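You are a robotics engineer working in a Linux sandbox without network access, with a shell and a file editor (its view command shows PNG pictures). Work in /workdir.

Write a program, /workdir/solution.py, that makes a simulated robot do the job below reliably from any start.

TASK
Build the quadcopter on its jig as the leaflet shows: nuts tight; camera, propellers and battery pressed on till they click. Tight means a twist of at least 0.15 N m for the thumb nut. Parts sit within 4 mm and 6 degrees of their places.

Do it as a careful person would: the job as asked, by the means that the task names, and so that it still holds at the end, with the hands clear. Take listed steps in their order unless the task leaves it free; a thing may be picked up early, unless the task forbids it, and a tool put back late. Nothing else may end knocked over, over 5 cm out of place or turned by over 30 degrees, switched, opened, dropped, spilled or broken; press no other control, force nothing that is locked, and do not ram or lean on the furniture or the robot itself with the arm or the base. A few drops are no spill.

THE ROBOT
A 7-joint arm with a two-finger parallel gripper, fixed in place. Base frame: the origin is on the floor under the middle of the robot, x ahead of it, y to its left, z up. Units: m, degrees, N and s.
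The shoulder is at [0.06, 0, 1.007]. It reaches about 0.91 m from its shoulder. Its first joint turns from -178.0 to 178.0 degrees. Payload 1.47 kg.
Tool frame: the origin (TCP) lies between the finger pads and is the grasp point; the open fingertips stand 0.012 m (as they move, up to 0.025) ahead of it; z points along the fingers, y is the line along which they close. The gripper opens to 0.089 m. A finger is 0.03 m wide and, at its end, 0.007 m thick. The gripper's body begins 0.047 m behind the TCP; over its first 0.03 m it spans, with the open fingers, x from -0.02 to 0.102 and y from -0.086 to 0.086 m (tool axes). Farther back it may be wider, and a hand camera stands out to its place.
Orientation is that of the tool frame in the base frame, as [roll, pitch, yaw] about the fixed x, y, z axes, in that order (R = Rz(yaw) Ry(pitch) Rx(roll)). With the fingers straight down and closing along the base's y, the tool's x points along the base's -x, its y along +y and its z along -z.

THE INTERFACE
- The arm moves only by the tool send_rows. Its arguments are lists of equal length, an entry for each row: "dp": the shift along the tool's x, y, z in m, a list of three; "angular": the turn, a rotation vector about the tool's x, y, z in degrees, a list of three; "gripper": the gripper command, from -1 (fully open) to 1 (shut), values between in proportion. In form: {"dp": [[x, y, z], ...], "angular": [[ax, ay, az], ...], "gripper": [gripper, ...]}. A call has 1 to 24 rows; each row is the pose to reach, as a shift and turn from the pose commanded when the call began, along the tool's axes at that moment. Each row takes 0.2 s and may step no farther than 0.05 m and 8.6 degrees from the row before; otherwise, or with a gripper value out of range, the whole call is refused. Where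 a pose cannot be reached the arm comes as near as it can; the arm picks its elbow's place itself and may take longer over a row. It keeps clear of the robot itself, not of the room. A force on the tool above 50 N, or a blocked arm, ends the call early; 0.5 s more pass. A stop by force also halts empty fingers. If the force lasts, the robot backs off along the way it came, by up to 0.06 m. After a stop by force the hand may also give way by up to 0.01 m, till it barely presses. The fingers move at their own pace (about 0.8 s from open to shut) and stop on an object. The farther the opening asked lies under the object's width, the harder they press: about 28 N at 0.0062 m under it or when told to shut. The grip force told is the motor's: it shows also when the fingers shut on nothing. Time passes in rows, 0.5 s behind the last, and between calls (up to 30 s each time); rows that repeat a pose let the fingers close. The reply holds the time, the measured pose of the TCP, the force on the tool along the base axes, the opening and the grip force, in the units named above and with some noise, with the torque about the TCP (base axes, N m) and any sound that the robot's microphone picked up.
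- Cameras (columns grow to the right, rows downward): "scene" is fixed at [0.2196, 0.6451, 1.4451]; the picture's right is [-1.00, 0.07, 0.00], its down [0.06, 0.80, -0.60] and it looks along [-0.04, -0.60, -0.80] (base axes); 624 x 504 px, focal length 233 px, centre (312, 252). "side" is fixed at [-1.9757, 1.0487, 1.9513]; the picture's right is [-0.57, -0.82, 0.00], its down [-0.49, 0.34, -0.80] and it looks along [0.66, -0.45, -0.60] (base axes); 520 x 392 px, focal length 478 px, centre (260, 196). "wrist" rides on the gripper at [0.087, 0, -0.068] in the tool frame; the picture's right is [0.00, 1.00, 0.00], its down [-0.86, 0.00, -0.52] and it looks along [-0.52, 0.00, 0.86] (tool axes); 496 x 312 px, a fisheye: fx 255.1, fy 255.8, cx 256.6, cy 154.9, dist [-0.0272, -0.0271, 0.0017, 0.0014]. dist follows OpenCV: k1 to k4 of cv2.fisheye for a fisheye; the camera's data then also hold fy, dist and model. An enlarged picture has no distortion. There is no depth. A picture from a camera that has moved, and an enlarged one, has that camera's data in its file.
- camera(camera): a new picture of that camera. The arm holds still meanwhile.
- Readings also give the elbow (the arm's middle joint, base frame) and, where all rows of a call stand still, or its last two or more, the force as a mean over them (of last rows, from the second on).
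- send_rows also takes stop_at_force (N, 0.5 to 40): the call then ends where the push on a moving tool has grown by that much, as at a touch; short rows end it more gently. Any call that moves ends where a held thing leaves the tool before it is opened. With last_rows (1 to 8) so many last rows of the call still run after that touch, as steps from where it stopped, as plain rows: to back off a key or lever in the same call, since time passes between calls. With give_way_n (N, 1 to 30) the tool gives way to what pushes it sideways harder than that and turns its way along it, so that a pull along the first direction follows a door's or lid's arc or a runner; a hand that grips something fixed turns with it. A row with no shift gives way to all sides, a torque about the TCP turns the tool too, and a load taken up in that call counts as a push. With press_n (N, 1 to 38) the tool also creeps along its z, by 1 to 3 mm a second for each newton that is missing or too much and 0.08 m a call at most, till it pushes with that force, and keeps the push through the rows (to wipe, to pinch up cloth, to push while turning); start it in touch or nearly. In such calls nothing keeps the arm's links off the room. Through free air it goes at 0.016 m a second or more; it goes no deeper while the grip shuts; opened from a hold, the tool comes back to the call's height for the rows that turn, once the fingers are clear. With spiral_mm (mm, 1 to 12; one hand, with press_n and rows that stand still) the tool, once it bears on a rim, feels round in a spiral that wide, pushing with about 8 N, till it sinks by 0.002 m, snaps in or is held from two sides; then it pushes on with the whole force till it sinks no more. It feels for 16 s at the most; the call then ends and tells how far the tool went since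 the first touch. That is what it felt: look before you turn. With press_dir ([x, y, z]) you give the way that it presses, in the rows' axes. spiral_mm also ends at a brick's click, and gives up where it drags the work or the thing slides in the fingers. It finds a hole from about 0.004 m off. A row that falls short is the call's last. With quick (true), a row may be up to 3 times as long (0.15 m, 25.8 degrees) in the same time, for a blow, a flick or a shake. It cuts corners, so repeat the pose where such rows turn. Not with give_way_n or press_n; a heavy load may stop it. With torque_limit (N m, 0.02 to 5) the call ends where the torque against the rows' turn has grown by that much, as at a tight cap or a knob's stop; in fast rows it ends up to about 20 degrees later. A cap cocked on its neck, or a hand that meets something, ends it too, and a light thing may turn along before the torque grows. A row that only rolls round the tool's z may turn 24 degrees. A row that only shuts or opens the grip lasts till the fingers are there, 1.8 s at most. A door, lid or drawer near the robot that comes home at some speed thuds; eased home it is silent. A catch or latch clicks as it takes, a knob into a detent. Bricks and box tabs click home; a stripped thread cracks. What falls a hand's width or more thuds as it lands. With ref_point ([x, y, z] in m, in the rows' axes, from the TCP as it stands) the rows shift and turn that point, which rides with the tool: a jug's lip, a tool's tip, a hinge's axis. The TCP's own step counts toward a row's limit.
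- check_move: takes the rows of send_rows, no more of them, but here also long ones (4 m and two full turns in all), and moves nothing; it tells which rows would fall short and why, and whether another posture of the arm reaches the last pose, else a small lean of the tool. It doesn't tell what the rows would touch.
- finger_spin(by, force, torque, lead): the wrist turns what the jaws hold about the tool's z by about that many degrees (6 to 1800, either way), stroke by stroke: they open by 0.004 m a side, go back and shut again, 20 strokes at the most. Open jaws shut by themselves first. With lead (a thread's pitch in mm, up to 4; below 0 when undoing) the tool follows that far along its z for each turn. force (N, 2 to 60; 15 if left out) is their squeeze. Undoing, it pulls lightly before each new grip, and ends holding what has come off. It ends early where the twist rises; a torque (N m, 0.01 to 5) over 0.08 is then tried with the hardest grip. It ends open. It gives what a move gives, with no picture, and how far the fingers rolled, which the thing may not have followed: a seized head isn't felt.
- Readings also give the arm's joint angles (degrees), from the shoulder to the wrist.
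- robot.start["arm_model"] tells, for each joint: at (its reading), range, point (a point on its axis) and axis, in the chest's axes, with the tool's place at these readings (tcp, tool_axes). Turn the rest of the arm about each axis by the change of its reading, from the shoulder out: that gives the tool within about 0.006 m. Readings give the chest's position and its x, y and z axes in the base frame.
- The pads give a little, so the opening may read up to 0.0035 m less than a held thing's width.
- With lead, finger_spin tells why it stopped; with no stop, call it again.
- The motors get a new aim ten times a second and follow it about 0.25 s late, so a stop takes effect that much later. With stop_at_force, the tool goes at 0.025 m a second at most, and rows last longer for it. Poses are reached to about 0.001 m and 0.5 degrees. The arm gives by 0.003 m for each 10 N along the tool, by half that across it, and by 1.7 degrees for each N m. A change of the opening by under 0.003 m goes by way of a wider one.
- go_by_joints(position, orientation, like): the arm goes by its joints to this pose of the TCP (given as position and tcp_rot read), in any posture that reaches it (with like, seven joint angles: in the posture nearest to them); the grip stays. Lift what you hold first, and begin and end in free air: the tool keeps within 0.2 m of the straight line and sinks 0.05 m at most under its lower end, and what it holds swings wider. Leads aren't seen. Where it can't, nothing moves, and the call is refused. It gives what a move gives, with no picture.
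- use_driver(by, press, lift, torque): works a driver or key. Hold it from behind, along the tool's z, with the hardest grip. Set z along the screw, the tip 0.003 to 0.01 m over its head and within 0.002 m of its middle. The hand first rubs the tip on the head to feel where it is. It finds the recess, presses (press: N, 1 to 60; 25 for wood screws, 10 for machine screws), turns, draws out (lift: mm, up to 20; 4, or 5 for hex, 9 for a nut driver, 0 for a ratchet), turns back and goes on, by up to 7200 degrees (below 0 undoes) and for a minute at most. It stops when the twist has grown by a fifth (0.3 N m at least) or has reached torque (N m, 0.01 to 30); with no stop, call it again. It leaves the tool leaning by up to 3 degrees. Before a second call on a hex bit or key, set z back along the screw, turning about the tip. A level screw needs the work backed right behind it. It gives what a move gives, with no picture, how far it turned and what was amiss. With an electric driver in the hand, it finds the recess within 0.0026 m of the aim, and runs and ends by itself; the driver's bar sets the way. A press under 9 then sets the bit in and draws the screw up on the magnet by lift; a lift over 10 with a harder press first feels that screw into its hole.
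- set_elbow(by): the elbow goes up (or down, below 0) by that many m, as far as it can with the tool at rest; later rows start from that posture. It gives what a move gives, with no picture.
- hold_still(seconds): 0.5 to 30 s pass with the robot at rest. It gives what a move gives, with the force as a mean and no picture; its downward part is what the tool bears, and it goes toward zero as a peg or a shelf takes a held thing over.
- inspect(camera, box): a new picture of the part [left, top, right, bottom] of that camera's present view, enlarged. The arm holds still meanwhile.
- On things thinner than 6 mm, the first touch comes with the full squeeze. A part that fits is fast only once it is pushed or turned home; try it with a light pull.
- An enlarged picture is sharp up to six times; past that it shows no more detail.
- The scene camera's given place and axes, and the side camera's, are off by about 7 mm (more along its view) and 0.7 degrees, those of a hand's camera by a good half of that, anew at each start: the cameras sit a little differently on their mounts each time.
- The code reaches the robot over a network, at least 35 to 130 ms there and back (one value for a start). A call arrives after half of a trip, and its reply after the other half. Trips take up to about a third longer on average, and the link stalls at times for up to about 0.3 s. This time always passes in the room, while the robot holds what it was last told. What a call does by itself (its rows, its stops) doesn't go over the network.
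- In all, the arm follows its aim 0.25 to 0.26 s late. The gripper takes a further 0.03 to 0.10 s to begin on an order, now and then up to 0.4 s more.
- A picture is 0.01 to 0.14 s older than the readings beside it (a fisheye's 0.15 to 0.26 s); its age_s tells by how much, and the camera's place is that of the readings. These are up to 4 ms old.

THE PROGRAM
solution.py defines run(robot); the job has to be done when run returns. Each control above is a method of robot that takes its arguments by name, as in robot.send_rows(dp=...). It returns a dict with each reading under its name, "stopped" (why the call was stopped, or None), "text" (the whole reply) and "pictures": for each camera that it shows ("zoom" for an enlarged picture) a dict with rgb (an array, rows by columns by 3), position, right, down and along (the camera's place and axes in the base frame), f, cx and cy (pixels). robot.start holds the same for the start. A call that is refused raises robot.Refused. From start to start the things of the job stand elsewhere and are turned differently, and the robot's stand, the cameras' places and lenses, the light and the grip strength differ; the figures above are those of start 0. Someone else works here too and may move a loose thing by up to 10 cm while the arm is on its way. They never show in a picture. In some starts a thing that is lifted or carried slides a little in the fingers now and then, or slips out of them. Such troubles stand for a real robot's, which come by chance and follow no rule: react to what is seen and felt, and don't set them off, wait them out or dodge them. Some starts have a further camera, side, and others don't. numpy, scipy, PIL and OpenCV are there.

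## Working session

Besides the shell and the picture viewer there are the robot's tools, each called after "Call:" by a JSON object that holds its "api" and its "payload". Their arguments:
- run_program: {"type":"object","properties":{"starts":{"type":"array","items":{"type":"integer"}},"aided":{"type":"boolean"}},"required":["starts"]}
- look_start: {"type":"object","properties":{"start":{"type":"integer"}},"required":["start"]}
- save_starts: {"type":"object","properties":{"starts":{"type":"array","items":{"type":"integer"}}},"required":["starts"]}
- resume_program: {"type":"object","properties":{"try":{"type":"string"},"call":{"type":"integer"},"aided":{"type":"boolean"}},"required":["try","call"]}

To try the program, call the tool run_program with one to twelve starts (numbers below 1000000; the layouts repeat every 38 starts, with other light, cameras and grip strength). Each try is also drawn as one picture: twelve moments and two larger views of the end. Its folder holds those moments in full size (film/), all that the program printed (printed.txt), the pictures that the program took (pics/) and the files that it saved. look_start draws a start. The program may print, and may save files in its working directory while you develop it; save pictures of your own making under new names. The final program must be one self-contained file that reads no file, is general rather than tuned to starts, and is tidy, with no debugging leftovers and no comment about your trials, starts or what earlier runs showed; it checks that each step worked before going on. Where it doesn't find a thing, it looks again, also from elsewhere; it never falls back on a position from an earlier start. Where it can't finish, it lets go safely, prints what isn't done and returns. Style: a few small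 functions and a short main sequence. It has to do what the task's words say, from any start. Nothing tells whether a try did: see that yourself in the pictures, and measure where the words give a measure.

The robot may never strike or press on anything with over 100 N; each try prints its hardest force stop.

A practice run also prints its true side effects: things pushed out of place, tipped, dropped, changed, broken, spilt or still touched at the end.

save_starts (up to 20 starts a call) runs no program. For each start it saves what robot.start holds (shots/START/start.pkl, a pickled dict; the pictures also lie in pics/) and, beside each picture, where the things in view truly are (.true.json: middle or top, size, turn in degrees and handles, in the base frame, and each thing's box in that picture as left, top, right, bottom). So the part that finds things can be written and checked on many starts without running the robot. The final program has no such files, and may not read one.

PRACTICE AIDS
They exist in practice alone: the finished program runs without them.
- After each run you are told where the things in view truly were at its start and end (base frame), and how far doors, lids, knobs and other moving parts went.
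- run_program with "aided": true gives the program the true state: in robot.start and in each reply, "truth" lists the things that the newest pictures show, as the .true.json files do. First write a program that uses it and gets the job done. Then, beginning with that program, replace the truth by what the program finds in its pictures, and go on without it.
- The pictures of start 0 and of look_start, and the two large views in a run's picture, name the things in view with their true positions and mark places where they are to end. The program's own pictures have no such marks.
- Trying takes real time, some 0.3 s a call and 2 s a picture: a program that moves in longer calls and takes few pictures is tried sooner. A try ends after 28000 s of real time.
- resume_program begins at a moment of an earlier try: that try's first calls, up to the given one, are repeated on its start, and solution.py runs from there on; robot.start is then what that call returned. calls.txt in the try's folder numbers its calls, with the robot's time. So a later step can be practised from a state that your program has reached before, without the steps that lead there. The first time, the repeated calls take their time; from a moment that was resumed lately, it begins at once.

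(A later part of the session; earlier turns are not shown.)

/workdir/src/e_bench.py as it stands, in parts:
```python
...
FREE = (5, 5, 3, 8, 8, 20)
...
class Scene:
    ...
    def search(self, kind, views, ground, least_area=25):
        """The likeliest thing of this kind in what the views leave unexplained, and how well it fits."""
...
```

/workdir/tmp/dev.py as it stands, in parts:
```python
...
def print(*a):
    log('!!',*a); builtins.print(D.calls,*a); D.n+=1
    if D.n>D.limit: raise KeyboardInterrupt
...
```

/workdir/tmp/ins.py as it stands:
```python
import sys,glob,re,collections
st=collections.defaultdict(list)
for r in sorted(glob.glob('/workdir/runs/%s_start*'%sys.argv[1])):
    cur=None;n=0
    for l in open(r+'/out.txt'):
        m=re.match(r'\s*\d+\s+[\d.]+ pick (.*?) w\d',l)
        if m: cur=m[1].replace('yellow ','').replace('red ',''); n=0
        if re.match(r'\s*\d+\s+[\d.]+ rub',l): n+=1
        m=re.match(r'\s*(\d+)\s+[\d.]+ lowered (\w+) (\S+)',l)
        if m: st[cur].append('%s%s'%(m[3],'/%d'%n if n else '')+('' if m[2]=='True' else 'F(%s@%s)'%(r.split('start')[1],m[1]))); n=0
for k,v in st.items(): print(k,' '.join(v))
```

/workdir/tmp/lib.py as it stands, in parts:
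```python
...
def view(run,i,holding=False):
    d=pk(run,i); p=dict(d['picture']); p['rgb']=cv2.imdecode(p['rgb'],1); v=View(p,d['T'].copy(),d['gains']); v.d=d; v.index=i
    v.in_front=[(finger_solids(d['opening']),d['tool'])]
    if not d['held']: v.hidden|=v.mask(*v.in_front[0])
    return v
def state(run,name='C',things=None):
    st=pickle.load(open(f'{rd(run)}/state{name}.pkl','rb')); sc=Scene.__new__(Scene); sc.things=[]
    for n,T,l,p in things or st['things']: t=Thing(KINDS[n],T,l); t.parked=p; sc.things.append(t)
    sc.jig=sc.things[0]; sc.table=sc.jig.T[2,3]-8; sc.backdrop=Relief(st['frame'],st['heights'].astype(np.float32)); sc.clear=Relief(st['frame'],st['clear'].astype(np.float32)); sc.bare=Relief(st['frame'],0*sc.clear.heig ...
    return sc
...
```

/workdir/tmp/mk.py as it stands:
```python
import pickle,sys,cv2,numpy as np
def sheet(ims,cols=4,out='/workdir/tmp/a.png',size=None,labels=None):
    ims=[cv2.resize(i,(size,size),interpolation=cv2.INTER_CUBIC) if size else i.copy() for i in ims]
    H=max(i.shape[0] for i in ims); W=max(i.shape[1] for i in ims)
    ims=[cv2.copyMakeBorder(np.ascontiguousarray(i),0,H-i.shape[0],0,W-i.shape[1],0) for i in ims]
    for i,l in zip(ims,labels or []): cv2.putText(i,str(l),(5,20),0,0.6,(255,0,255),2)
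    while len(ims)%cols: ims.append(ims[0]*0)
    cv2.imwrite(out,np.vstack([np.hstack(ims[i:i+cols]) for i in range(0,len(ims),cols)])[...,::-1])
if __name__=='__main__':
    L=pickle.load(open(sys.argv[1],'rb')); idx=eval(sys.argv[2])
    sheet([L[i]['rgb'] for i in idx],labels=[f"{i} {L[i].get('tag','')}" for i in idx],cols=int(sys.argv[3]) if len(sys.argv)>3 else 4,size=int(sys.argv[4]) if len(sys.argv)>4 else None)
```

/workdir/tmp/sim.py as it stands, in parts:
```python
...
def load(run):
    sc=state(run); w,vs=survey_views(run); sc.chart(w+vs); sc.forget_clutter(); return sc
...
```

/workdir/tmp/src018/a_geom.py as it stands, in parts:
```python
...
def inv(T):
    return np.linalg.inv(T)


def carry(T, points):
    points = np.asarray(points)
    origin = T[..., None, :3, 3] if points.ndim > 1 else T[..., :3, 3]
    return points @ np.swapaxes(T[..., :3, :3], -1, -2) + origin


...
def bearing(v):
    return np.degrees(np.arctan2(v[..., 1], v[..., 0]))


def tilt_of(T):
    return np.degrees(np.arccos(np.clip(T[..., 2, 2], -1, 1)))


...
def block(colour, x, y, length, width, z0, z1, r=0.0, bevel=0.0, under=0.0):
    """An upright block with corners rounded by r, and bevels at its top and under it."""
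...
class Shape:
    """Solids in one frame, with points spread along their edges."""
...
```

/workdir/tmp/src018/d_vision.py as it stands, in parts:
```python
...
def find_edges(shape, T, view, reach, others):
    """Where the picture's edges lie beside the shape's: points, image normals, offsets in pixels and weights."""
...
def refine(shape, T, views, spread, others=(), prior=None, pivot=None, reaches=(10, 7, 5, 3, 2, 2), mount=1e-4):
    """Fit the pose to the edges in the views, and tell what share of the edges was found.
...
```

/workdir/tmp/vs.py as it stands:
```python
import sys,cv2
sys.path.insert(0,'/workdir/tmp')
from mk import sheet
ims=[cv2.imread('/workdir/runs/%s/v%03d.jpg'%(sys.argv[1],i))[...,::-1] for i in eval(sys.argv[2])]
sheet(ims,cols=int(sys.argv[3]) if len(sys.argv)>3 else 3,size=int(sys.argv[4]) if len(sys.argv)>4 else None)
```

```bash
cd /workdir; grep -l DEVBUG runs/020*/out.txt; python tmp/ins.py 020; tmp/lg 020_start18 175 | awk '/STEP 17/{f=1} f' | grep -v confirm; for s in 12 18 0 1 4 5 6 7; do grep -h -E 'TIGHT|turned .*\(13' runs/020_start$s/out.txt | awk '{ if ($3=="TIGHT") printf "T%s; ",$4; else printf "%s(%s) ",$4,$NF }'; echo; done
```

```text
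bottom plate 0.8 1.9/1 0.2 1.0/1 -0.0 0.5 0.4/1 0.5
motor arm 0.8 0.4/1 1.2 0.6 1.0 0.6/1 0.7 0.9 0.7 1.1 0.3 1.9/1 0.6/1 1.5/1 0.2 5.5/3F(18@248) 0.4 1.8 0.9 1.2 0.0 0.8/1 0.8/2 0.4/1 0.5 1.2 0.4 0.4 1.2/1 0.6/1 0.7/1 1.7 0.9
clamp plate 4.9/1 0.7 0.2/1 5.8/2 3.0/1 4.5/1 0.6/2 5.7/1
speed controller 2.5 1.5 2.2 3.3 2.6 3.0 3.3/2 1.6/2
flight controller 1.9 1.3 1.3 0.8 1.6 0.5 1.9 3.2/2
camera 1.6/2 1.7 2.4 1.6 1.7 1.7 1.8 1.7
sleeve 10.0/2 0.6/3 0.2 5.5 1.4 6.4 0.0 15.8/3 2.8 -0.1 -0.6 11.6/1 8.9/1 9.8 14.2/3 8.4
top plate 0.9 1.5 0.0/1 0.2/1 1.4 4.1/2 1.2/1 1.3
thumb nut 4.6/1 4.3 4.5 4.3 4.9 4.2 4.7/1 4.4 4.0 4.2 4.2 4.1 4.4 4.2 5.0/1 4.2
propeller 1.2 0.8 2.4 0.6 0.8 0.4 0.8 0.6 1.0 0.6 0.3 -0.0 1.1 1.4 0.9 1.5/1 0.5 0.5 0.6 0.8 8.9/3F(5@764) 0.7/2 4.1/3F(5@815) 0.8 0.6 1.1 0.6 -0.6/1 0.9 0.9 0.8 0.3/1 2.3 0.7/1
battery 1.0 2.2 0.2 0.9 1.7 0.2 1.6 2.1 -0.0 2.8
 776 1335.6 ==== STEP 17 yellow propeller real 2033 cpu 76 mem 494
 782 1343.9 check yellow motor arm True 0.67 0.69 [ 0.15 -1.93  0.27] [ 0.  -0.  -1.6] 156 TRUE d[-0.1 -0.5  0.6] t0
 787 1353.5 find yellow propeller fit1.00 at[ 182. -356.   -2.] t15 TRUE d[ 0.5 -0.7  0.4] t16 [157, 158]
 787 1353.5 pick yellow propeller w14 m0.82 drop0.0 pitch0 roll0 tip[0.  0.  4.2] to [67. 74. 34.]
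 793 1365.8    left 0.7
 797 1372.2 held 160 0.62  | 0.81 d[-0.4 -0.2 -0.4] r[0.4 0.5 1. ] | 0.84 d[-2.7  0.   1.3] r[1.3 0.2 1.4] TRUE d[-0.5 -0.7 -0.4] t1
 802 1377.9    left 8.5
 804 1383.6 rub (1.6,) [-0.6 -0.1 -1. ]
 805 1386.5    left 3.0
 805 1386.5 lowered True 1.5
 805 1386.5 inserted [ 0.37 -0.46  1.47] [0. 0. 0.]
 808 1389.9 BUILT yellow propeller [ 0. -0.  0.] [-0. -0. -0.] TRUE d[-0.8 -0.7  1.3] t0
 808 1389.9 ==== STEP 18 battery real 2111 cpu 78 mem 494
 812 1395.8 find battery fit1.01 at[ 32. 389.   7.] t7  [161, 162]
 812 1395.8 pick battery w54 m-0.26 drop0.0 pitch45 roll0 tip[-0.  -5.5 17.5] to [ 56. 328.  -3.]
 817 1405.2    left -0.5
 824 1419.3 held 164 0.58  | 0.52 d[-0.4  0.2 -0.4] r[0.7 1.  0.2] | 0.58 d[-0.7 -0.1  1.8] r[1.5 8.2 1. ] 
 825 1422.2    left 6.0
 828 1425.6 parked battery fit1.01 at[ 56. 328.   9.] t0 
 833 1434.4 find battery fit0.97 at[ 58. 328.  10.] t2  [165, 166]
 833 1434.4 pick battery w30 m1.32 drop0.0 pitch0 roll0 tip[0. 0. 6.] to [-1.  1. 49.]
 838 1442.1    left 0.2
 842 1449.0 held 168 2.33  | 0.44 d[-0.1 -0.1 -0.1] r[ 0.3 -0.   0.2] | 0.62 d[-1.8 -0.1  1.5] r[ 2.  -0.9 -0.3] 
 847 1456.3    left 3.3
 847 1456.3 lowered True 1.7
 847 1456.3 inserted [-0.44 -0.32  1.66] [-0.  -0.1  0.1]
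 848 1457.8    left 7.0
 849 1459.3    left 8.1
 855 1467.9    left 9.4
 859 1473.7    left 11.5
 863 1480.5    left 14.4
 864 1481.7 !! the battery is not in its seat
 864 1481.7 frame [0, 1, 2, 3, 4, 5, 6, 7, 8, 9, 10, 11, 12, 13, 14, 15, 16, 17]
 868 1487.1 find battery fit0.73 at[-4. -0. 63.] t5 TRUE d[ -3.4  -1.  -12.4] t0 [169, 170]
 868 1487.1 pick battery w30 m1.43 drop0.0 pitch0 roll0 tip[0. 0. 6.] to [-1.  1. 49.]
 873 1496.1    left 0.6
 877 1500.5 held 172 0.25  | 0.59 d[-0.2  0.1 -0.1] r[-0.2  0.7 -0.1] | 0.61 d[-2.3  0.4  2. ] r[ 1.3 -0.6 -0.6] 
 882 1507.8    left 1.6
 882 1507.8 lowered True 0.2
 882 1507.8 inserted [0.09 0.58 0.21] [-0.1 -0.2 -0.1]
 886 1512.2 BUILT battery [-0.  0.  0.] [ 0. -0. -0.] TRUE d[ -0.7   0.6 -10.2] t0
 890 1517.7 final nut [ 0.5   0.15 -0.12] [ 0. -0. -0.] 
 896 1529.0 UNFOLD [132.4, 49.2, -154.9, 151.7, 36.4, 63.8, -56.6] [-6.4, -18.9, -0.4, 119.3, -0.1, 79.5, -0.3]
 898 1532.6 final nut [ 1.17  0.37 -0.78] [ 0. -0. -0.] TRUE d[-0.3 -0.3  0.1] t0
 902 1539.8 end picture 177
 902 1539.8 end picture 178
 903 1541.5 END real 2279 cpu 82
299(0.04) 250(-0.12) 6(-0.09) TFalse; 299(0.07) 104(0.03) 7(0.02) TFalse; 26(-0.08) TTrue; 
300(0.05) 297(0.15) 48(-0.02) 27(-0.04) TFalse; 299(0.17) 69(-0.07) 21(-0.05) TFalse; 3(-0.07) TTrue; 
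300(0.06) 288(0.13) 69(-0.06) 5(-0.11) TFalse; 300(0.16) 71(-0.11) 10(-0.07) TFalse; 21(-0.08) TTrue; 
300(0.01) 233(-0.05) 7(-0.09) TFalse; 299(0.07) 83(-0.04) 14(-0.01) TFalse; 17(-0.08) TTrue; 
300(0.01) 300(0.15) 41(-0.03) TFalse; 300(0.09) 84(-0.10) 15(-0.07) TFalse; 13(-0.06) TTrue; 
300(-0.01) 288(0.12) 49(-0.03) 7(-0.10) TFalse; 299(0.04) 84(-0.11) 19(-0.03) TFalse; 44(-0.02) TTrue; 
299(0.02) 228(-0.01) 37(0.01) TFalse; 299(0.05) 113(-0.03) 13(-0.03) TFalse; 21(0.00) TTrue; 
300(0.04) 249(-0.04) 27(-0.09) TFalse; 299(0.02) 85(-0.01) 16(-0.05) TFalse; 11(0.03) TTrue; 
```

```bash
cd /workdir && awk '$1>=838 && $1<=886' runs/020_start18/out.txt | cut -c1-200 | grep -v left; python tmp/vs.py 020_start18 "[164,168,169,170,172,177]" 3 450
```

```text
 838 1442.1   . send_rows 10 {'stop_at_force': 3} z776.0 j106,-28,59 F [-1.0, 0.1, 0.3] M [-0.01, 0.05, 0.0] o38.6 g0  
 839 1443.5   . send_rows 2 {} z775.9 j106,-28,59 F [-1.0, -0.4, 0.0] M [0.0, -0.01, -0.04] o30.4 g28  
 840 1444.9   . send_rows 4 {} z786.8 j105,-26,58 F [-0.6, -0.6, -1.0] M [0.02, 0.03, -0.02] o30.4 g28  
 841 1449.0   . send_rows 17 {} z840.3 j114,1,-8 F [0.4, -0.8, 0.1] M [0.02, 0.0, 0.0] o30.4 g28  
 842 1449.0 held 168 2.33  | 0.44 d[-0.1 -0.1 -0.1] r[ 0.3 -0.   0.2] | 0.62 d[-1.8 -0.1  1.5] r[ 2.  -0.9 -0.3] 
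 843 1450.3   . send_rows 2 {'stop_at_force': 4} z840.8 j115,2,-6 F [-0.2, 0.5, -0.9] M [-0.01, 0.01, -0.01] o30.4 g28  
 844 1451.1   . send_rows 1 {'stop_at_force': 4} z839.8 j114,2,-5 F [-0.6, 0.2, -0.2] M [-0.02, 0.02, 0.02] o30.4 g27  
 845 1451.9   . send_rows 1 {'stop_at_force': 4} z837.3 j114,1,-5 F [-0.5, 0.1, -0.3] M [0.0, -0.01, 0.0] o30.4 g28  
 846 1452.7   . send_rows 1 {'stop_at_force': 4} z836.2 j114,1,-5 F [0.4, 0.0, -0.3] M [-0.02, -0.02, 0.0] o30.4 g28  
 847 1456.3   . send_rows 17 {'stop_at_force': 3} z829.6 j114,-1,-2 F [-0.8, -0.7, 1.1] M [-0.01, -0.07, 0.02] o30.4 g28 STOP row 15: touch 
 847 1456.3 lowered True 1.7
 847 1456.3 inserted [-0.44 -0.32  1.66] [-0.  -0.1  0.1]
 848 1457.8   . send_rows 5 {'stop_at_force': 9} z829.6 j113,-1,-2 F [-0.1, -0.8, 0.3] M [-0.02, -0.07, -0.02] o30.4 g28 STOP row 4: touch 
 849 1459.3   . send_rows 6 {'stop_at_force': 14} z829.0 j113,-0,-2 F [0.2, 0.3, 0.8] M [0.01, -0.06, 0.01] o30.4 g28 STOP row 5: touch 
 850 1460.5   . send_rows 2 {} z828.8 j113,-1,-2 F [-0.9, 0.6, -0.1] M [-0.01, 0.01, -0.02] o38.4 g0  
 851 1461.7   . send_rows 3 {} z843.5 j112,2,-5 F [0.8, -0.4, 0.1] M [0.02, 0.01, -0.04] o38.4 g0  
 852 1462.7   . send_rows 2 {} z861.6 j112,7,-10 F [0.1, 0.3, 0.0] M [-0.03, -0.04, -0.02] o38.4 g0  
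 853 1464.1   . send_rows 2 {} z861.5 j112,6,-10 F [-0.2, 0.1, -0.1] M [0.02, 0.04, 0.0] o0.0 g21  
 854 1465.3   . send_rows 3 {'stop_at_force': 4} z851.1 j112,4,-11 F [-0.4, -0.3, 0.6] M [-0.02, 0.01, 0.01] o0.0 g22  
 855 1467.9   . send_rows 14 {'stop_at_force': 10} z847.3 j111,4,-10 F [-0.3, 0.1, 1.6] M [0.03, -0.03, -0.01] o0.0 g22 STOP row 10: touch 
 856 1469.1   . send_rows 3 {} z859.3 j112,6,-13 F [-0.3, 0.5, 0.0] M [0.01, -0.04, 0.01] o0.0 g21  
 857 1470.0   . send_rows 2 {} z859.2 j111,6,-13 F [-0.6, 0.2, -0.3] M [0.0, 0.0, -0.01] o0.0 g21  
 858 1471.0   . send_rows 2 {'stop_at_force': 4} z851.0 j111,5,-12 F [-0.1, 0.3, 0.0] M [0.0, 0.02, -0.01] o0.0 g20  
 859 1473.7   . send_rows 16 {'stop_at_force': 17} z847.1 j110,4,-10 F [1.0, 0.1, 0.4] M [-0.02, 0.02, -0.01] o0.0 g22 STOP row 10: touch 
 860 1475.1   . send_rows 4 {} z858.3 j110,7,-13 F [-0.4, -0.7, -0.3] M [-0.02, 0.01, -0.02] o0.0 g20  
 861 1476.1   . send_rows 2 {} z858.3 j110,7,-13 F [-0.4, 0.1, -0.1] M [-0.03, 0.04, -0.02] o0.0 g21  
 862 1477.2   . send_rows 2 {'stop_at_force': 4} z852.0 j109,6,-12 F [-0.5, 0.5, -0.8] M [-0.04, -0.06, 0.02] o0.0 g21  
 863 1480.5   . send_rows 19 {'stop_at_force': 25} z847.3 j108,4,-10 F [0.6, -1.0, 1.8] M [-0.02, -0.01, 0.0] o0.0 g22 STOP row 14: touch 
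 864 1481.7   . send_rows 3 {} z857.9 j109,7,-13 F [-0.3, -0.8, -0.3] M [0.03, 0.01, 0.02] o0.0 g20  
 864 1481.7 !! the battery is not in its seat
 864 1481.7 frame [0, 1, 2, 3, 4, 5, 6, 7, 8, 9, 10, 11, 12, 13, 14, 15, 16, 17]
 865 1483.8   . send_rows 7 {} z896.0 j132,32,-41 F [0.0, -0.1, 0.1] M [0.03, 0.0, 0.02] o89.0 g0  
 867 1487.1   . send_rows 13 {} z914.2 j128,23,-69 F [0.8, -0.6, -0.1] M [0.02, 0.01, -0.01] o89.0 g0  
 868 1487.1 find battery fit0.73 at[-4. -0. 63.] t5 TRUE d[ -3.4  -1.  -12.4] t0 [169, 170]
 868 1487.1 pick battery w30 m1.43 drop0.0 pitch0 roll0 tip[0. 0. 6.] to [-1.  1. 49.]
 869 1490.9   . send_rows 13 {} z859.8 j113,10,-22 F [0.8, -0.2, -0.1] M [0.0, -0.02, -0.04] o37.9 g0  
 870 1490.9 confirm True 171 [-0.03 -0.98 -0.54] [-2.5 -0.  -0. ]
 871 1492.4   . send_rows 3 {'stop_at_force': 5} z851.7 j112,9,-19 F [0.2, 0.8, -0.2] M [-0.01, 0.02, 0.02] o37.9 g0  
 872 1493.5   . send_rows 3 {'stop_at_force': 5} z843.0 j110,7,-17 F [0.6, 0.5, -0.1] M [0.02, 0.01, 0.0] o37.9 g0  
 873 1496.1   . send_rows 10 {'stop_at_force': 3} z828.4 j107,2,-11 F [-0.3, 0.7, 0.5] M [0.02, 0.01, 0.01] o37.9 g0  
 874 1497.5   . send_rows 2 {} z828.6 j107,2,-11 F [0.1, -1.9, -0.2] M [-0.04, 0.02, -0.04] o30.1 g28  
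 875 1498.9   . send_rows 4 {} z840.2 j108,6,-15 F [0.4, 0.0, -1.3] M [0.0, 0.0, 0.0] o30.1 g27  
 876 1500.5   . send_rows 5 {} z839.8 j107,2,-9 F [0.0, -0.7, -0.6] M [0.02, 0.0, 0.02] o30.1 g28  
 877 1500.5 held 172 0.25  | 0.59 d[-0.2  0.1 -0.1] r[-0.2  0.7 -0.1] | 0.61 d[-2.3  0.4  2. ] r[ 1.3 -0.6 -0.6] 
 878 1501.7   . send_rows 2 {'stop_at_force': 4} z839.8 j106,1,-8 F [0.9, 0.0, -0.8] M [0.03, -0.04, 0.0] o30.1 g28  
 879 1502.5   . send_rows 1 {'stop_at_force': 4} z838.7 j106,1,-7 F [0.5, -0.5, -1.6] M [0.01, -0.01, 0.02] o30.1 g28  
 880 1503.3   . send_rows 1 {'stop_at_force': 4} z837.2 j106,0,-7 F [0.5, -0.1, -0.7] M [0.01, -0.01, 0.0] o30.1 g28  
 881 1504.1   . send_rows 1 {'stop_at_force': 4} z834.8 j106,-0,-6 F [-0.1, -0.1, 0.3] M [-0.02, 0.04, -0.03] o30.1 g28  
 882 1507.8   . send_rows 16 {'stop_at_force': 3} z827.2 j106,-3,-3 F [-1.9, -0.9, 0.2] M [-0.02, -0.17, -0.01] o30.1 g28 STOP row 15: touch heard: snap
 882 1507.8 lowered True 0.2
 882 1507.8 inserted [0.09 0.58 0.21] [-0.1 -0.2 -0.1]
 883 1508.5   . send_rows 1 {} z827.3 j106,-3,-3 F [-2.2, -1.0, -0.7] M [-0.07, -0.1, -0.05] o30.1 g28  
 884 1509.8   . send_rows 2 {} z828.6 j106,-3,-4 F [0.7, 0.2, 0.2] M [-0.01, 0.03, 0.06] o37.7 g0  
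 885 1511.2   . send_rows 4 {} z844.6 j105,3,-10 F [-0.8, -0.4, -0.1] M [-0.01, 0.01, -0.01] o37.7 g0  
 886 1512.2   . send_rows 2 {} z862.8 j106,8,-14 F [-0.6, -0.1, -0.7] M [0.0, 0.01, 0.02] o37.7 g0  
 886 1512.2 BUILT battery [-0.  0.  0.] [ 0. -0. -0.] TRUE d[ -0.7   0.6 -10.2] t0
```

View /workdir/tmp/a.png

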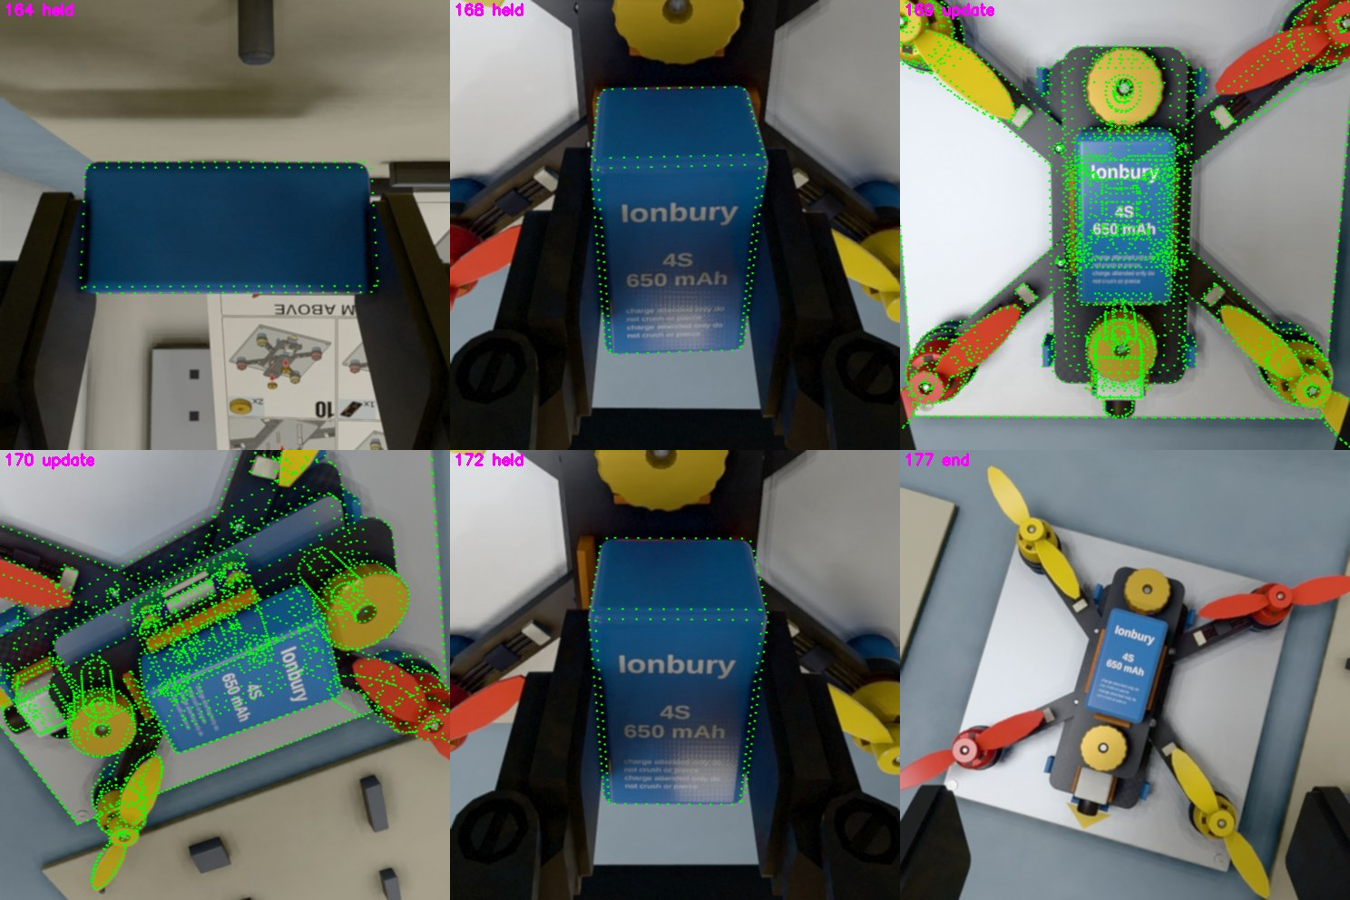

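```bash
cd /workdir && cat > tmp/held.py <<'E'
import sys,glob,re,numpy as np
for r in sorted(sum([glob.glob('/workdir/runs/%s_start*'%n) for n in sys.argv[1:]],[])):
    cur=None
    for l in open(r+'/out.txt'):
        m=re.match(r'\s*\d+\s+[\d.]+ pick (.*?) (w\d+) m\S+ drop\S+ (pitch\S+ roll\S+)',l)
        if m: cur=m[1].replace('yellow ','').replace('red ','')[:9]+' '+m[2]+' '+m[3].replace('pitch','p').replace('roll','r')
        m=re.match(r'\s*(\d+)\s+[\d.]+ held (\d+) (\S+)\s+\| (.*)',l)
        if m and float(m[3])>1.3: print(r.split('/')[-1].replace('_start','_'),m[2],cur,m[3],re.sub(r'\s+',' ',re.sub(r'd\[.*?\] r\[.*?\] \|','|',m[4],1)))
E
python tmp/held.py 018 020
```

```text
018_14 33 battery w30 p6 r0 4.04 0.54 | 0.64 d[-0. -0.2 4. ] r[0.4 8.6 0.1] 
018_17 92 clamp pla w44 p-12 r0 3.44 0.64 | 0.89 d[-0.8 -0.1 3.3] r[-0.1 -2.3 -0.2] TRUE d[-0.3 -0.1 -0.2] t3
018_2 133 thumb nut w24 p0 r0 2.07 0.23 | 0.68 d[-1.3 0.1 -1.6] r[-0.7 -1.7 -0.1] 
020_0 102 camera w19 p0 r-15 1.78 0.17 | 0.35 d[-0.8 0.1 -1.6] r[ 0.3 -0.8 -0.4] 
020_0 177 battery w30 p28 r-0 1.92 0.46 | 0.74 d[-0.9 -0. 1.7] r[-0.1 2.7 -0.3] 
020_18 168 battery w30 p0 r0 2.33 0.44 | 0.62 d[-1.8 -0.1 1.5] r[ 2. -0.9 -0.3] 
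020_4 99 camera w19 p0 r0 1.55 0.14 | 0.31 d[1.5 0. 0.4] r[ 0.9 -0.4 1.5] 
020_6 138 thumb nut w24 p0 r0 1.91 0.18 | 0.63 d[-1.8 0. -0.6] r[-0.3 0.8 -0.4] TRUE d[-1.4 -0.4 1.4] t1
020_6 167 propeller w14 p-12 r0 1.41 0.88 | 0.89 d[-0.3 0. -1.8] r[ 0.3 -1. -1.6] TRUE d[-1.1 -0.4 1. ] t1/workdir/tmp/held.py:8: DeprecationWarning: 'count' is passed as positional argument
  if m and float(m[3])>1.3: print(r.split('/')[-1].replace('_start','_'),m[2],cur,m[3],re.sub(r'\s+',' ',re.sub(r'd\[.*?\] r\[.*?\] \|','|',m[4],1)))
```

```bash
cd /workdir && tmp/lg 020_start4 175 | awk '/STEP 18/{f=1} f' | head -32; awk '$1>=799 && $1<=806' runs/020_start4/out.txt | cut -c1-170 | grep '  \. '
```

```text
 789 1330.8 ==== STEP 18 battery real 1945 cpu 77 mem 532
 795 1339.9 find battery fit1.02 at[180. 400.   7.] t8  [163, 164]
 795 1339.9 pick battery w54 m-0.57 drop0.2 pitch20 roll14 tip[ 0.5  0.6 13.8] to [ 92. 304.  -0.]
 799 1352.3 confirm True 165 [-0.18 -0.07 -0.23] [ 0.1  0.5 -0.1]
 802 1357.6    left -0.6
 806 1362.2 !! the battery was not caught
 812 1373.2 find battery fit1.02 at[178. 401.   7.] t9  [166, 167]
 812 1373.2 pick battery w30 m-0.37 drop1.0 pitch12 roll-25 tip[-0.2 -0.4 12.8] to [ 92. 292.  -0.]
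 814 1376.3 confirm True 168 [ 0.04  0.06 -0.49] [-0.   0.2  0.1]
 817 1381.3    left -0.1
 821 1385.9 !! the battery was not caught
 826 1394.2 find battery fit1.01 at[180. 401.   7.] t10  [169, 170]
 826 1394.2 pick battery w30 m-0.21 drop1.0 pitch-55 roll0 tip[ 0.5 -0.  12.3] to [ 80. 316.  -0.]
 829 1401.8 confirm True 171 [-0.73 -0.07 -0.33] [ 0.2  2.  -0.3]
 832 1406.8    left -0.3
 836 1411.3 held 172 0.07  | 0.59 d[-0.   0.   0.1] r[-0.6 -2.1  0.1] | 0.70 d[-0.5  0.2  0.7] r[-2.  -0.7 -0.9] 
 837 1414.4    left 2.3
 840 1417.7 parked battery fit1.01 at[ 80. 316.  11.] t0 
 845 1424.2 find battery fit0.94 at[ 80. 316.  10.] t2  [173, 174]
 845 1424.2 pick battery w30 m1.63 drop0.0 pitch0 roll0 tip[0. 0. 6.] to [-0. -0. 49.]
 848 1433.0 confirm False 175 [-0.  0.  0.] [ 0. -0. -0.]
 848 1433.0 !! the battery has moved
 852 1439.0 find battery fit0.94 at[ 79. 316.   9.] t1  [176, 177]
 852 1439.0 pick battery w30 m1.79 drop0.0 pitch0 roll0 tip[0. 0. 6.] to [-0. -0. 49.]
 855 1447.3 confirm True 178 [-0.2  0.  -0.2] [-0.   0.5  0. ]
 858 1452.4    left -1.0
 863 1461.0 held 179 0.29  | 0.55 d[-0.2 -0.  -0.2] r[-0.3  0.6  0.5] | 0.55 d[-1.2 -0.1  0.7] r[-0.4 -0.1 -0.1] 
 868 1467.7    left 3.2
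 868 1467.7 lowered True 1.6
 868 1467.7 inserted [-0.06  0.14  1.62] [-0.1 -0.1  0.2]
 869 1469.2    left 6.9
 870 1470.9    left 8.7
 800 1353.8   . send_rows 3 {'stop_at_force': 5} z800.6 j-88,29,-147 F [-1.1, 0.4, -0.9] M [0.01, 0.01, 0.04] o62.0 g0  
 801 1354.9   . send_rows 3 {'stop_at_force': 5} z792.1 j-87,30,-146 F [0.8, 0.4, 0.5] M [-0.02, 0.03, 0.03] o62.0 g0  
 802 1357.6   . send_rows 10 {'stop_at_force': 3} z777.0 j-86,32,-145 F [-0.4, 0.6, -0.1] M [-0.02, -0.02, -0.01] o62.0 g0  
 803 1359.0   . send_rows 2 {} z778.1 j-87,32,-146 F [0.5, -0.4, 1.2] M [-0.01, 0.03, 0.0] o57.3 g28  
 804 1360.1   . send_rows 2 {} z777.5 j-86,32,-146 F [-0.1, 0.3, -0.3] M [0.0, -0.02, -0.02] o65.2 g0  
 805 1361.2   . send_rows 3 {} z791.0 j-87,30,-147 F [0.6, -0.3, -0.3] M [0.05, -0.02, 0.01] o65.2 g0  
 806 1362.2   . send_rows 2 {} z808.4 j-88,28,-149 F [0.3, -1.0, 0.5] M [0.03, 0.0, 0.0] o65.2 g0  
```

```bash
cd /workdir && awk '$1>=817 && $1<=819' runs/020_start4/out.txt | cut -c1-170 | grep '  \. '; awk '$1>=868 && $1<=886' runs/020_start4/out.txt | cut -c1-170| grep '  \. ' ; python tmp/vs.py 020_start4 "[165,168,174,175,179,184]" 3 400
```

```text
 817 1381.3   . send_rows 10 {'stop_at_force': 3} z778.8 j-81,30,-68 F [0.1, 0.1, 0.3] M [0.0, 0.01, -0.01] o38.3 g0  
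 818 1382.7   . send_rows 2 {} z779.3 j-81,30,-68 F [1.5, -0.1, 1.3] M [0.05, -0.04, 0.04] o33.5 g27  
 819 1383.8   . send_rows 2 {} z778.7 j-81,30,-68 F [1.4, -0.3, 0.5] M [0.01, -0.01, 0.03] o41.8 g0  
 868 1467.7   . send_rows 17 {'stop_at_force': 3} z827.3 j-51,6,-17 F [-0.6, 0.6, 0.2] M [-0.01, 0.0, -0.01] o30.2 g28 STOP row 14: touch 
 869 1469.2   . send_rows 5 {'stop_at_force': 9} z827.2 j-50,6,-17 F [-1.6, 0.3, 1.2] M [0.0, 0.01, -0.02] o30.2 g28 STOP row 5: touch 
 870 1470.9   . send_rows 6 {'stop_at_force': 14} z827.2 j-50,6,-17 F [-1.8, -0.1, 1.8] M [-0.01, 0.02, -0.01] o30.2 g28 STOP row 6: touch 
 871 1471.6   . send_rows 1 {} z827.2 j-50,6,-17 F [-0.7, -0.4, 0.6] M [0.0, -0.01, 0.01] o30.2 g28  
 872 1472.8   . send_rows 2 {} z827.4 j-50,6,-16 F [0.5, 0.0, 0.5] M [-0.01, -0.01, 0.0] o37.9 g0  
 873 1473.9   . send_rows 3 {} z841.6 j-50,4,-18 F [-0.4, 0.9, -0.8] M [0.01, 0.01, 0.03] o37.9 g0  
 874 1474.9   . send_rows 2 {} z858.8 j-50,2,-19 F [0.6, 0.6, -0.8] M [0.0, -0.02, -0.01] o37.9 g0  
 875 1476.2   . send_rows 2 {} z858.8 j-50,2,-19 F [1.4, -0.7, 0.0] M [0.01, 0.0, -0.01] o0.0 g22  
 876 1477.2   . send_rows 2 {'stop_at_force': 4} z850.9 j-50,2,-18 F [-0.9, -0.1, -0.7] M [-0.02, 0.0, -0.01] o0.0 g22  
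 877 1480.3   . send_rows 14 {'stop_at_force': 10} z844.7 j-50,3,-18 F [-0.1, -0.3, 1.3] M [0.04, 0.01, 0.0] o0.0 g22 STOP row 13: touch heard: snap
 878 1481.6   . send_rows 4 {} z859.2 j-50,1,-19 F [-0.5, 0.4, -0.2] M [0.01, -0.03, 0.0] o0.0 g22  
 879 1483.4   . send_rows 6 {} z908.9 j-49,-7,-25 F [0.1, 0.2, 0.4] M [0.0, -0.01, -0.03] o88.7 g0  
 881 1486.7   . send_rows 13 {} z909.4 j-43,-4,-67 F [-0.1, -0.1, 0.3] M [0.01, -0.02, 0.03] o88.7 g0  
 883 1489.9   . send_rows 12 {} z892.7 j-42,-24,-71 F [-0.1, 0.1, 0.2] M [0.02, 0.0, 0.01] o88.7 g0  
 885 1493.2   . send_rows 13 {} z908.6 j-42,-25,-94 F [-0.3, 0.2, 0.9] M [-0.03, 0.03, 0.0] o88.7 g0  
```

View /workdir/tmp/a.png

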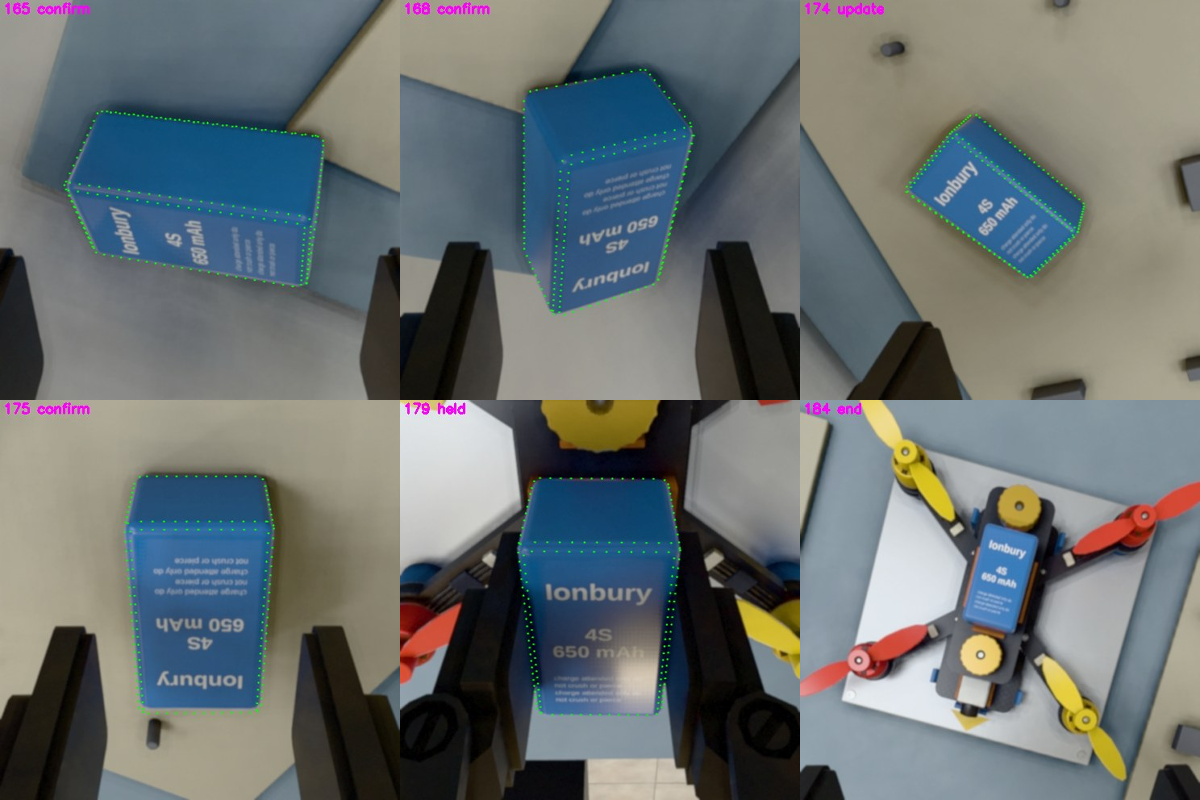

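```bash
cd /workdir && cat > tmp/bat.py <<'E'
exec(open('/workdir/tmp/lib.py').read())
import glob
sets=[]
for r in sorted(glob.glob('runs/020_start*')):
    L=open(r+'/out.txt').read().splitlines(); r=r.split('/')[1]
    for i,l in enumerate(L):
        m=re.search(r'find battery .*\[(\d+), (\d+)\]',l)
        if m:
            c=next((re.search(r'confirm \w+ (\d+)',x) for x in L[i:i+12] if 'confirm' in x),None)
            if not c: continue
            vs=[view(r,int(k)) for k in (m[1],m[2],c[1])]; T=[t[1] for t in vs[2].d['things'] if t[0]=='battery'][0]
            if carry(inv(vs[2].d['things'][0][1]),T[:3,3])[2]<20: sets.append((vs,T))
print(len(sets))
def ev(L,W,H,r,b,u):
    sh=Shape([block("blue",0,0,L,W,0,H,r=r,bevel=b,under=u)]); res=[];fs=[];zs=[]
    for vs,T in sets:
        T,f=refine(sh,T,vs,FREE); fs.append(f)
        o=[];w=[]
        for v in vs:
            p,n,off,me=find_edges(sh,T,v,3,v.in_front); o+=list(off*np.linalg.norm(T[:3,3]-v.eye)/v.f); w+=list(me)
        o,w=np.array(o),np.array(w); res.append(np.sum(w*np.minimum(np.abs(o),.6))/w.sum())
        z=carry(inv(vs[2].d['things'][0][1]),T[:3,3])[2]
        if tilt_of(T)<2.5: zs.append(z)
    print((L,W,H,r,b,u),'found %.3f res %.3f'%(np.mean(fs),np.mean(res)),np.round(zs,1)); return np.mean(res)
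P=[54,30,23.6,2,1.2,1.2]; best=ev(*P)
for rnd in range(2):
  for k,d in ((2,.4),(0,.4),(1,.3),(3,.6),(4,.5),(5,.5)):
    for s in (1,-1):
        while True:
            Q=list(P); Q[k]=round(Q[k]+s*d,2)
            if Q[k]<0.1 or Q[4]>=Q[3] or Q[5]>=Q[3]: break
            e=ev(*Q)
            if e<best-.0005: best,P=e,Q
            else: break
print('BEST',P)
E
python tmp/bat.py 2>&1 | cut -c1-130 | (head -3; echo; tail -8)
```

```text
18
(54, 30, 23.6, 2, 1.2, 1.2) found 0.686 res 0.257 [-2.3 -2.7 -7.8 -8.4 -2.9 -2.  -2.9 -2.5 -8.8 -7.8 -8.2]
(54, 30, 24.0, 2, 1.2, 1.2) found 0.667 res 0.264 [-2.7 -3.1 -8.3 -8.9 -3.1 -2.4 -3.  -9.1 -8.4 -8.5]
```

```bash
cd /workdir && cat > tmp/prop.py <<'E'
exec(open('/workdir/tmp/lib.py').read())
import json
for s in (12,18,0,1,4,5,6,7):
    sc=state('020_start%d'%s); t=json.load(open('shots/%d/pics/000_scene.true.json'%s))['things']; o=''
    for x in t:
        if 'propeller' in x['name'] or 'arm' in x['name']:
            c=np.array(x['centre'])*1000; m=min(sc.things,key=lambda t:np.linalg.norm(t.middle-c))
            if m.kind.name==x['name'] and np.linalg.norm(m.middle-c)<6 and 'prop' in x['name']: o+=' %s %.1f'%(x['name'][:3],(x[[k for k in x if 'turn' in k or 'yaw' in k][0]]-bearing(m.T[:3,0])+90)%180-90)
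    print(s,o)
print(x)
E
python tmp/prop.py; tmp/lg 020_start18 150 | awk '/STEP 14/{f=1} /STEP 17/{f=0} f' | grep -v -E 'confirm|left'
```

```text
12  red -2.0 yel 1.9 yel 2.0 red -2.3
18  red -2.4 yel 2.6 yel 1.9 red -2.0
0  red -2.3 yel 3.6 yel 2.0 red -0.8
1  red -1.8 yel 2.1 yel 2.2 red -1.6
4  red -2.6 yel 2.7 yel 2.3 red -1.6
5  red -2.0 yel 2.7 yel 2.1
6  red -1.8 yel 2.6 yel 2.0 red -1.9
7  red -2.6 yel 1.8 yel 2.4 red -1.8
{'name': 'thumb nut', 'centre': [0.816, 0.343, 0.746], 'size': [0.023, 0.023, 0.013], 'yaw': -49.0, 'tilt': 0, 'foot_top_z': [0.74, 0.753], 'box': [105, 309, 117, 319]}
 697 1210.1 ==== STEP 14 yellow propeller real 1871 cpu 72 mem 494
 701 1215.5 check yellow motor arm True 0.74 0.74 [0.07 0.77 0.49] [ 0.  -0.   0.4] 138 TRUE d[0.2 0.4 0.6] t0
 705 1223.2 find yellow propeller fit1.06 at[-255. -278.   -3.] t0 TRUE d[ 0.1  0.4 -0.5] t0 [139, 140]
 705 1223.2 pick yellow propeller w14 m0.99 drop0.0 pitch0 roll0 tip[0.  0.  1.8] to [-67. -76.  35.]
 717 1245.9 held 142 0.25  | 0.80 d[-0.2  0.  -0.2] r[0.2 0.1 0.5] | 0.79 d[-3.1  0.2  2.5] r[ 0.9 -1.   0.8] TRUE d[-0.   0.2  0.1] t0
 722 1253.8 lowered True 1.1
 722 1253.8 inserted [0.54 0.76 1.06] [-0.  -0.   0.3]
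 725 1257.2 BUILT yellow propeller [-0.  0.  0.] [0. 0. 0.] TRUE d[ 0.6 -1.   1.3] t0
 725 1257.2 ==== STEP 15 red propeller real 1943 cpu 74 mem 494
 729 1262.6 check red motor arm True 0.68 0.69 [0.19 0.33 0.94] [-0.  -0.   0.3] 144 TRUE d[-0.3  0.   0.6] t0
 733 1269.9 find red propeller fit1.04 at[  70. -245.    3.] t1 TRUE d[-0.   0.  -0.9] t0 [145, 146]
 733 1269.9 pick red propeller w14 m0.34 drop0.0 pitch12 roll0 tip[0.3 0.  5.9] to [-67.  75.  34.]
 742 1286.2 held 148 0.42  | 0.42 d[-0.3 -0.1 -0.3] r[ 0.1 -0.1  0.1] | 0.41 d[-0.8 -0.4 -0. ] r[-0.3  2.7 -3.6] TRUE d[-1.1  1.2  0.1] t3
 747 1292.7 lowered True 1.4
 747 1292.7 inserted [0.57 0.19 1.44] [-0.1  0.1  0. ]
 751 1297.3 BUILT red propeller [-0. -0.  0.] [-0.  0. -0.] TRUE d[-0.3  0.   1.3] t0
 751 1297.3 ==== STEP 16 red propeller real 1988 cpu 75 mem 494
 755 1302.9 check red motor arm True 0.75 0.75 [0.17 0.27 0.66] [ 0.  -0.  -0.2] 150 TRUE d[ 0.2 -0.1  0.6] t0
 759 1309.8 find red propeller fit1.04 at[ -14. -167.    3.] t1 TRUE d[-0.1 -0.5 -0.9] t0 [151, 152]
 759 1309.8 pick red propeller w14 m1.19 drop0.0 pitch0 roll0 tip[0.  0.  1.8] to [ 67. -75.  35.]
 768 1324.6 held 154 0.23  | 0.77 d[0.2 0.  0.2] r[-0.2  0.2 -0.6] | 0.76 d[-2.3 -0.1  2.6] r[-1.6 -1.2 -0.9] TRUE d[-0.7  0.4 -0.4] t0
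 773 1332.2 lowered True 0.9
 773 1332.2 inserted [-0.63 -0.71  0.85] [ 0.1  0.2 -0. ]
 776 1335.6 BUILT red propeller [0. 0. 0.] [ 0.  0. -0.] TRUE d[ 1.1 -0.3  1.3] t0
```

```bash
cd /workdir && python tmp/vs.py 020_start18 "[147,148,154]" 3 450; grep -h -E "held" runs/020_start*/out.txt | wc -l; for s in 12 18 0 1 4 5 6 7; do awk '/STEP 14/{f=1} /STEP 18/{f=0} f' runs/020_start$s/out.txt | grep ' held ' | awk '{printf "%s:%s ", $4,$7}'; echo; done; python tmp/bat.py 2>&1 | cut -c1-130 | tail -12
```

```text
207
143:0.83 153:0.83 159:0.87 165:0.86 171:0.79 
142:0.80 148:0.42 154:0.77 160:0.81 
148:0.83 154:0.75 160:0.81 send_rows:z883.2 173:0.79 
168:0.86 174:0.83 180:0.80 186:0.85 
144:0.80 150:0.80 156:0.85 162:0.81 
151:0.81 152:0.82 158:0.81 159:0.81 165:0.83 171:0.63 177:0.84 
161:0.81 167:0.88 173:0.88 179:0.83 
146:0.77 152:0.82 158:0.82 164:0.86 170:0.78 
(54, 29.7, 22.8, 2.6, 1.7, 0.2) found 0.768 res 0.204 [-1.  -1.3 -6.9 -7.  -1.4 -0.7 -1.6 -1.5 -7.2 -6.7 -6.7]
(54, 29.7, 22.0, 2.6, 1.7, 0.2) found 0.747 res 0.210 [-0.4 -0.6 -6.2 -6.4 -0.4  0.2 -0.9 -0.8 -6.4 -6.  -6.1]
(54.4, 29.7, 22.4, 2.6, 1.7, 0.2) found 0.741 res 0.228 [-0.9 -1.2 -6.6 -6.6 -0.9 -0.3 -1.4 -6.9 -6.6 -6.5]
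(53.6, 29.7, 22.4, 2.6, 1.7, 0.2) found 0.760 res 0.208 [-0.8 -6.5 -6.5 -0.4 -0.2 -1.1 -1.2 -6.5 -6.2 -6.4]
(54, 30.0, 22.4, 2.6, 1.7, 0.2) found 0.748 res 0.212 [-0.9 -6.3 -6.5 -1.3 -0.2 -1.2 -1.1 -6.9 -6.3 -6.4]
(54, 29.4, 22.4, 2.6, 1.7, 0.2) found 0.763 res 0.218 [-0.8 -6.3 -6.6 -0.6  0.3 -1.1 -6.2 -6.4 -6.3]
(54, 29.7, 22.4, 3.2, 1.7, 0.2) found 0.763 res 0.209 [-0.7 -0.9 -6.5 -6.5 -1.1 -0.2 -1.2 -1.2 -6.7 -6.4 -6.4]
(54, 29.7, 22.4, 2.0, 1.7, 0.2) found 0.757 res 0.214 [-0.7 -0.9 -6.5 -6.6 -1.  -0.2 -1.3 -1.2 -6.8 -6.5 -6.4]
(54, 29.7, 22.4, 2.6, 2.2, 0.2) found 0.739 res 0.207 [-0.2 -0.5 -6.1 -6.3 -0.3  0.2 -0.8 -6.3 -6.  -6. ]
(54, 29.7, 22.4, 2.6, 1.2, 0.2) found 0.721 res 0.226 [-1.1 -1.3 -7.1 -1.5 -0.7 -1.4 -7.2 -6.8 -6.8]
(54, 29.7, 22.4, 2.6, 1.7, 0.7) found 0.745 res 0.214 [-0.8 -1.  -6.7 -6.6 -0.7 -0.3 -1.3 -1.3 -6.8 -6.4 -6.5]
BEST [54, 29.7, 22.4, 2.6, 1.7, 0.2]
```

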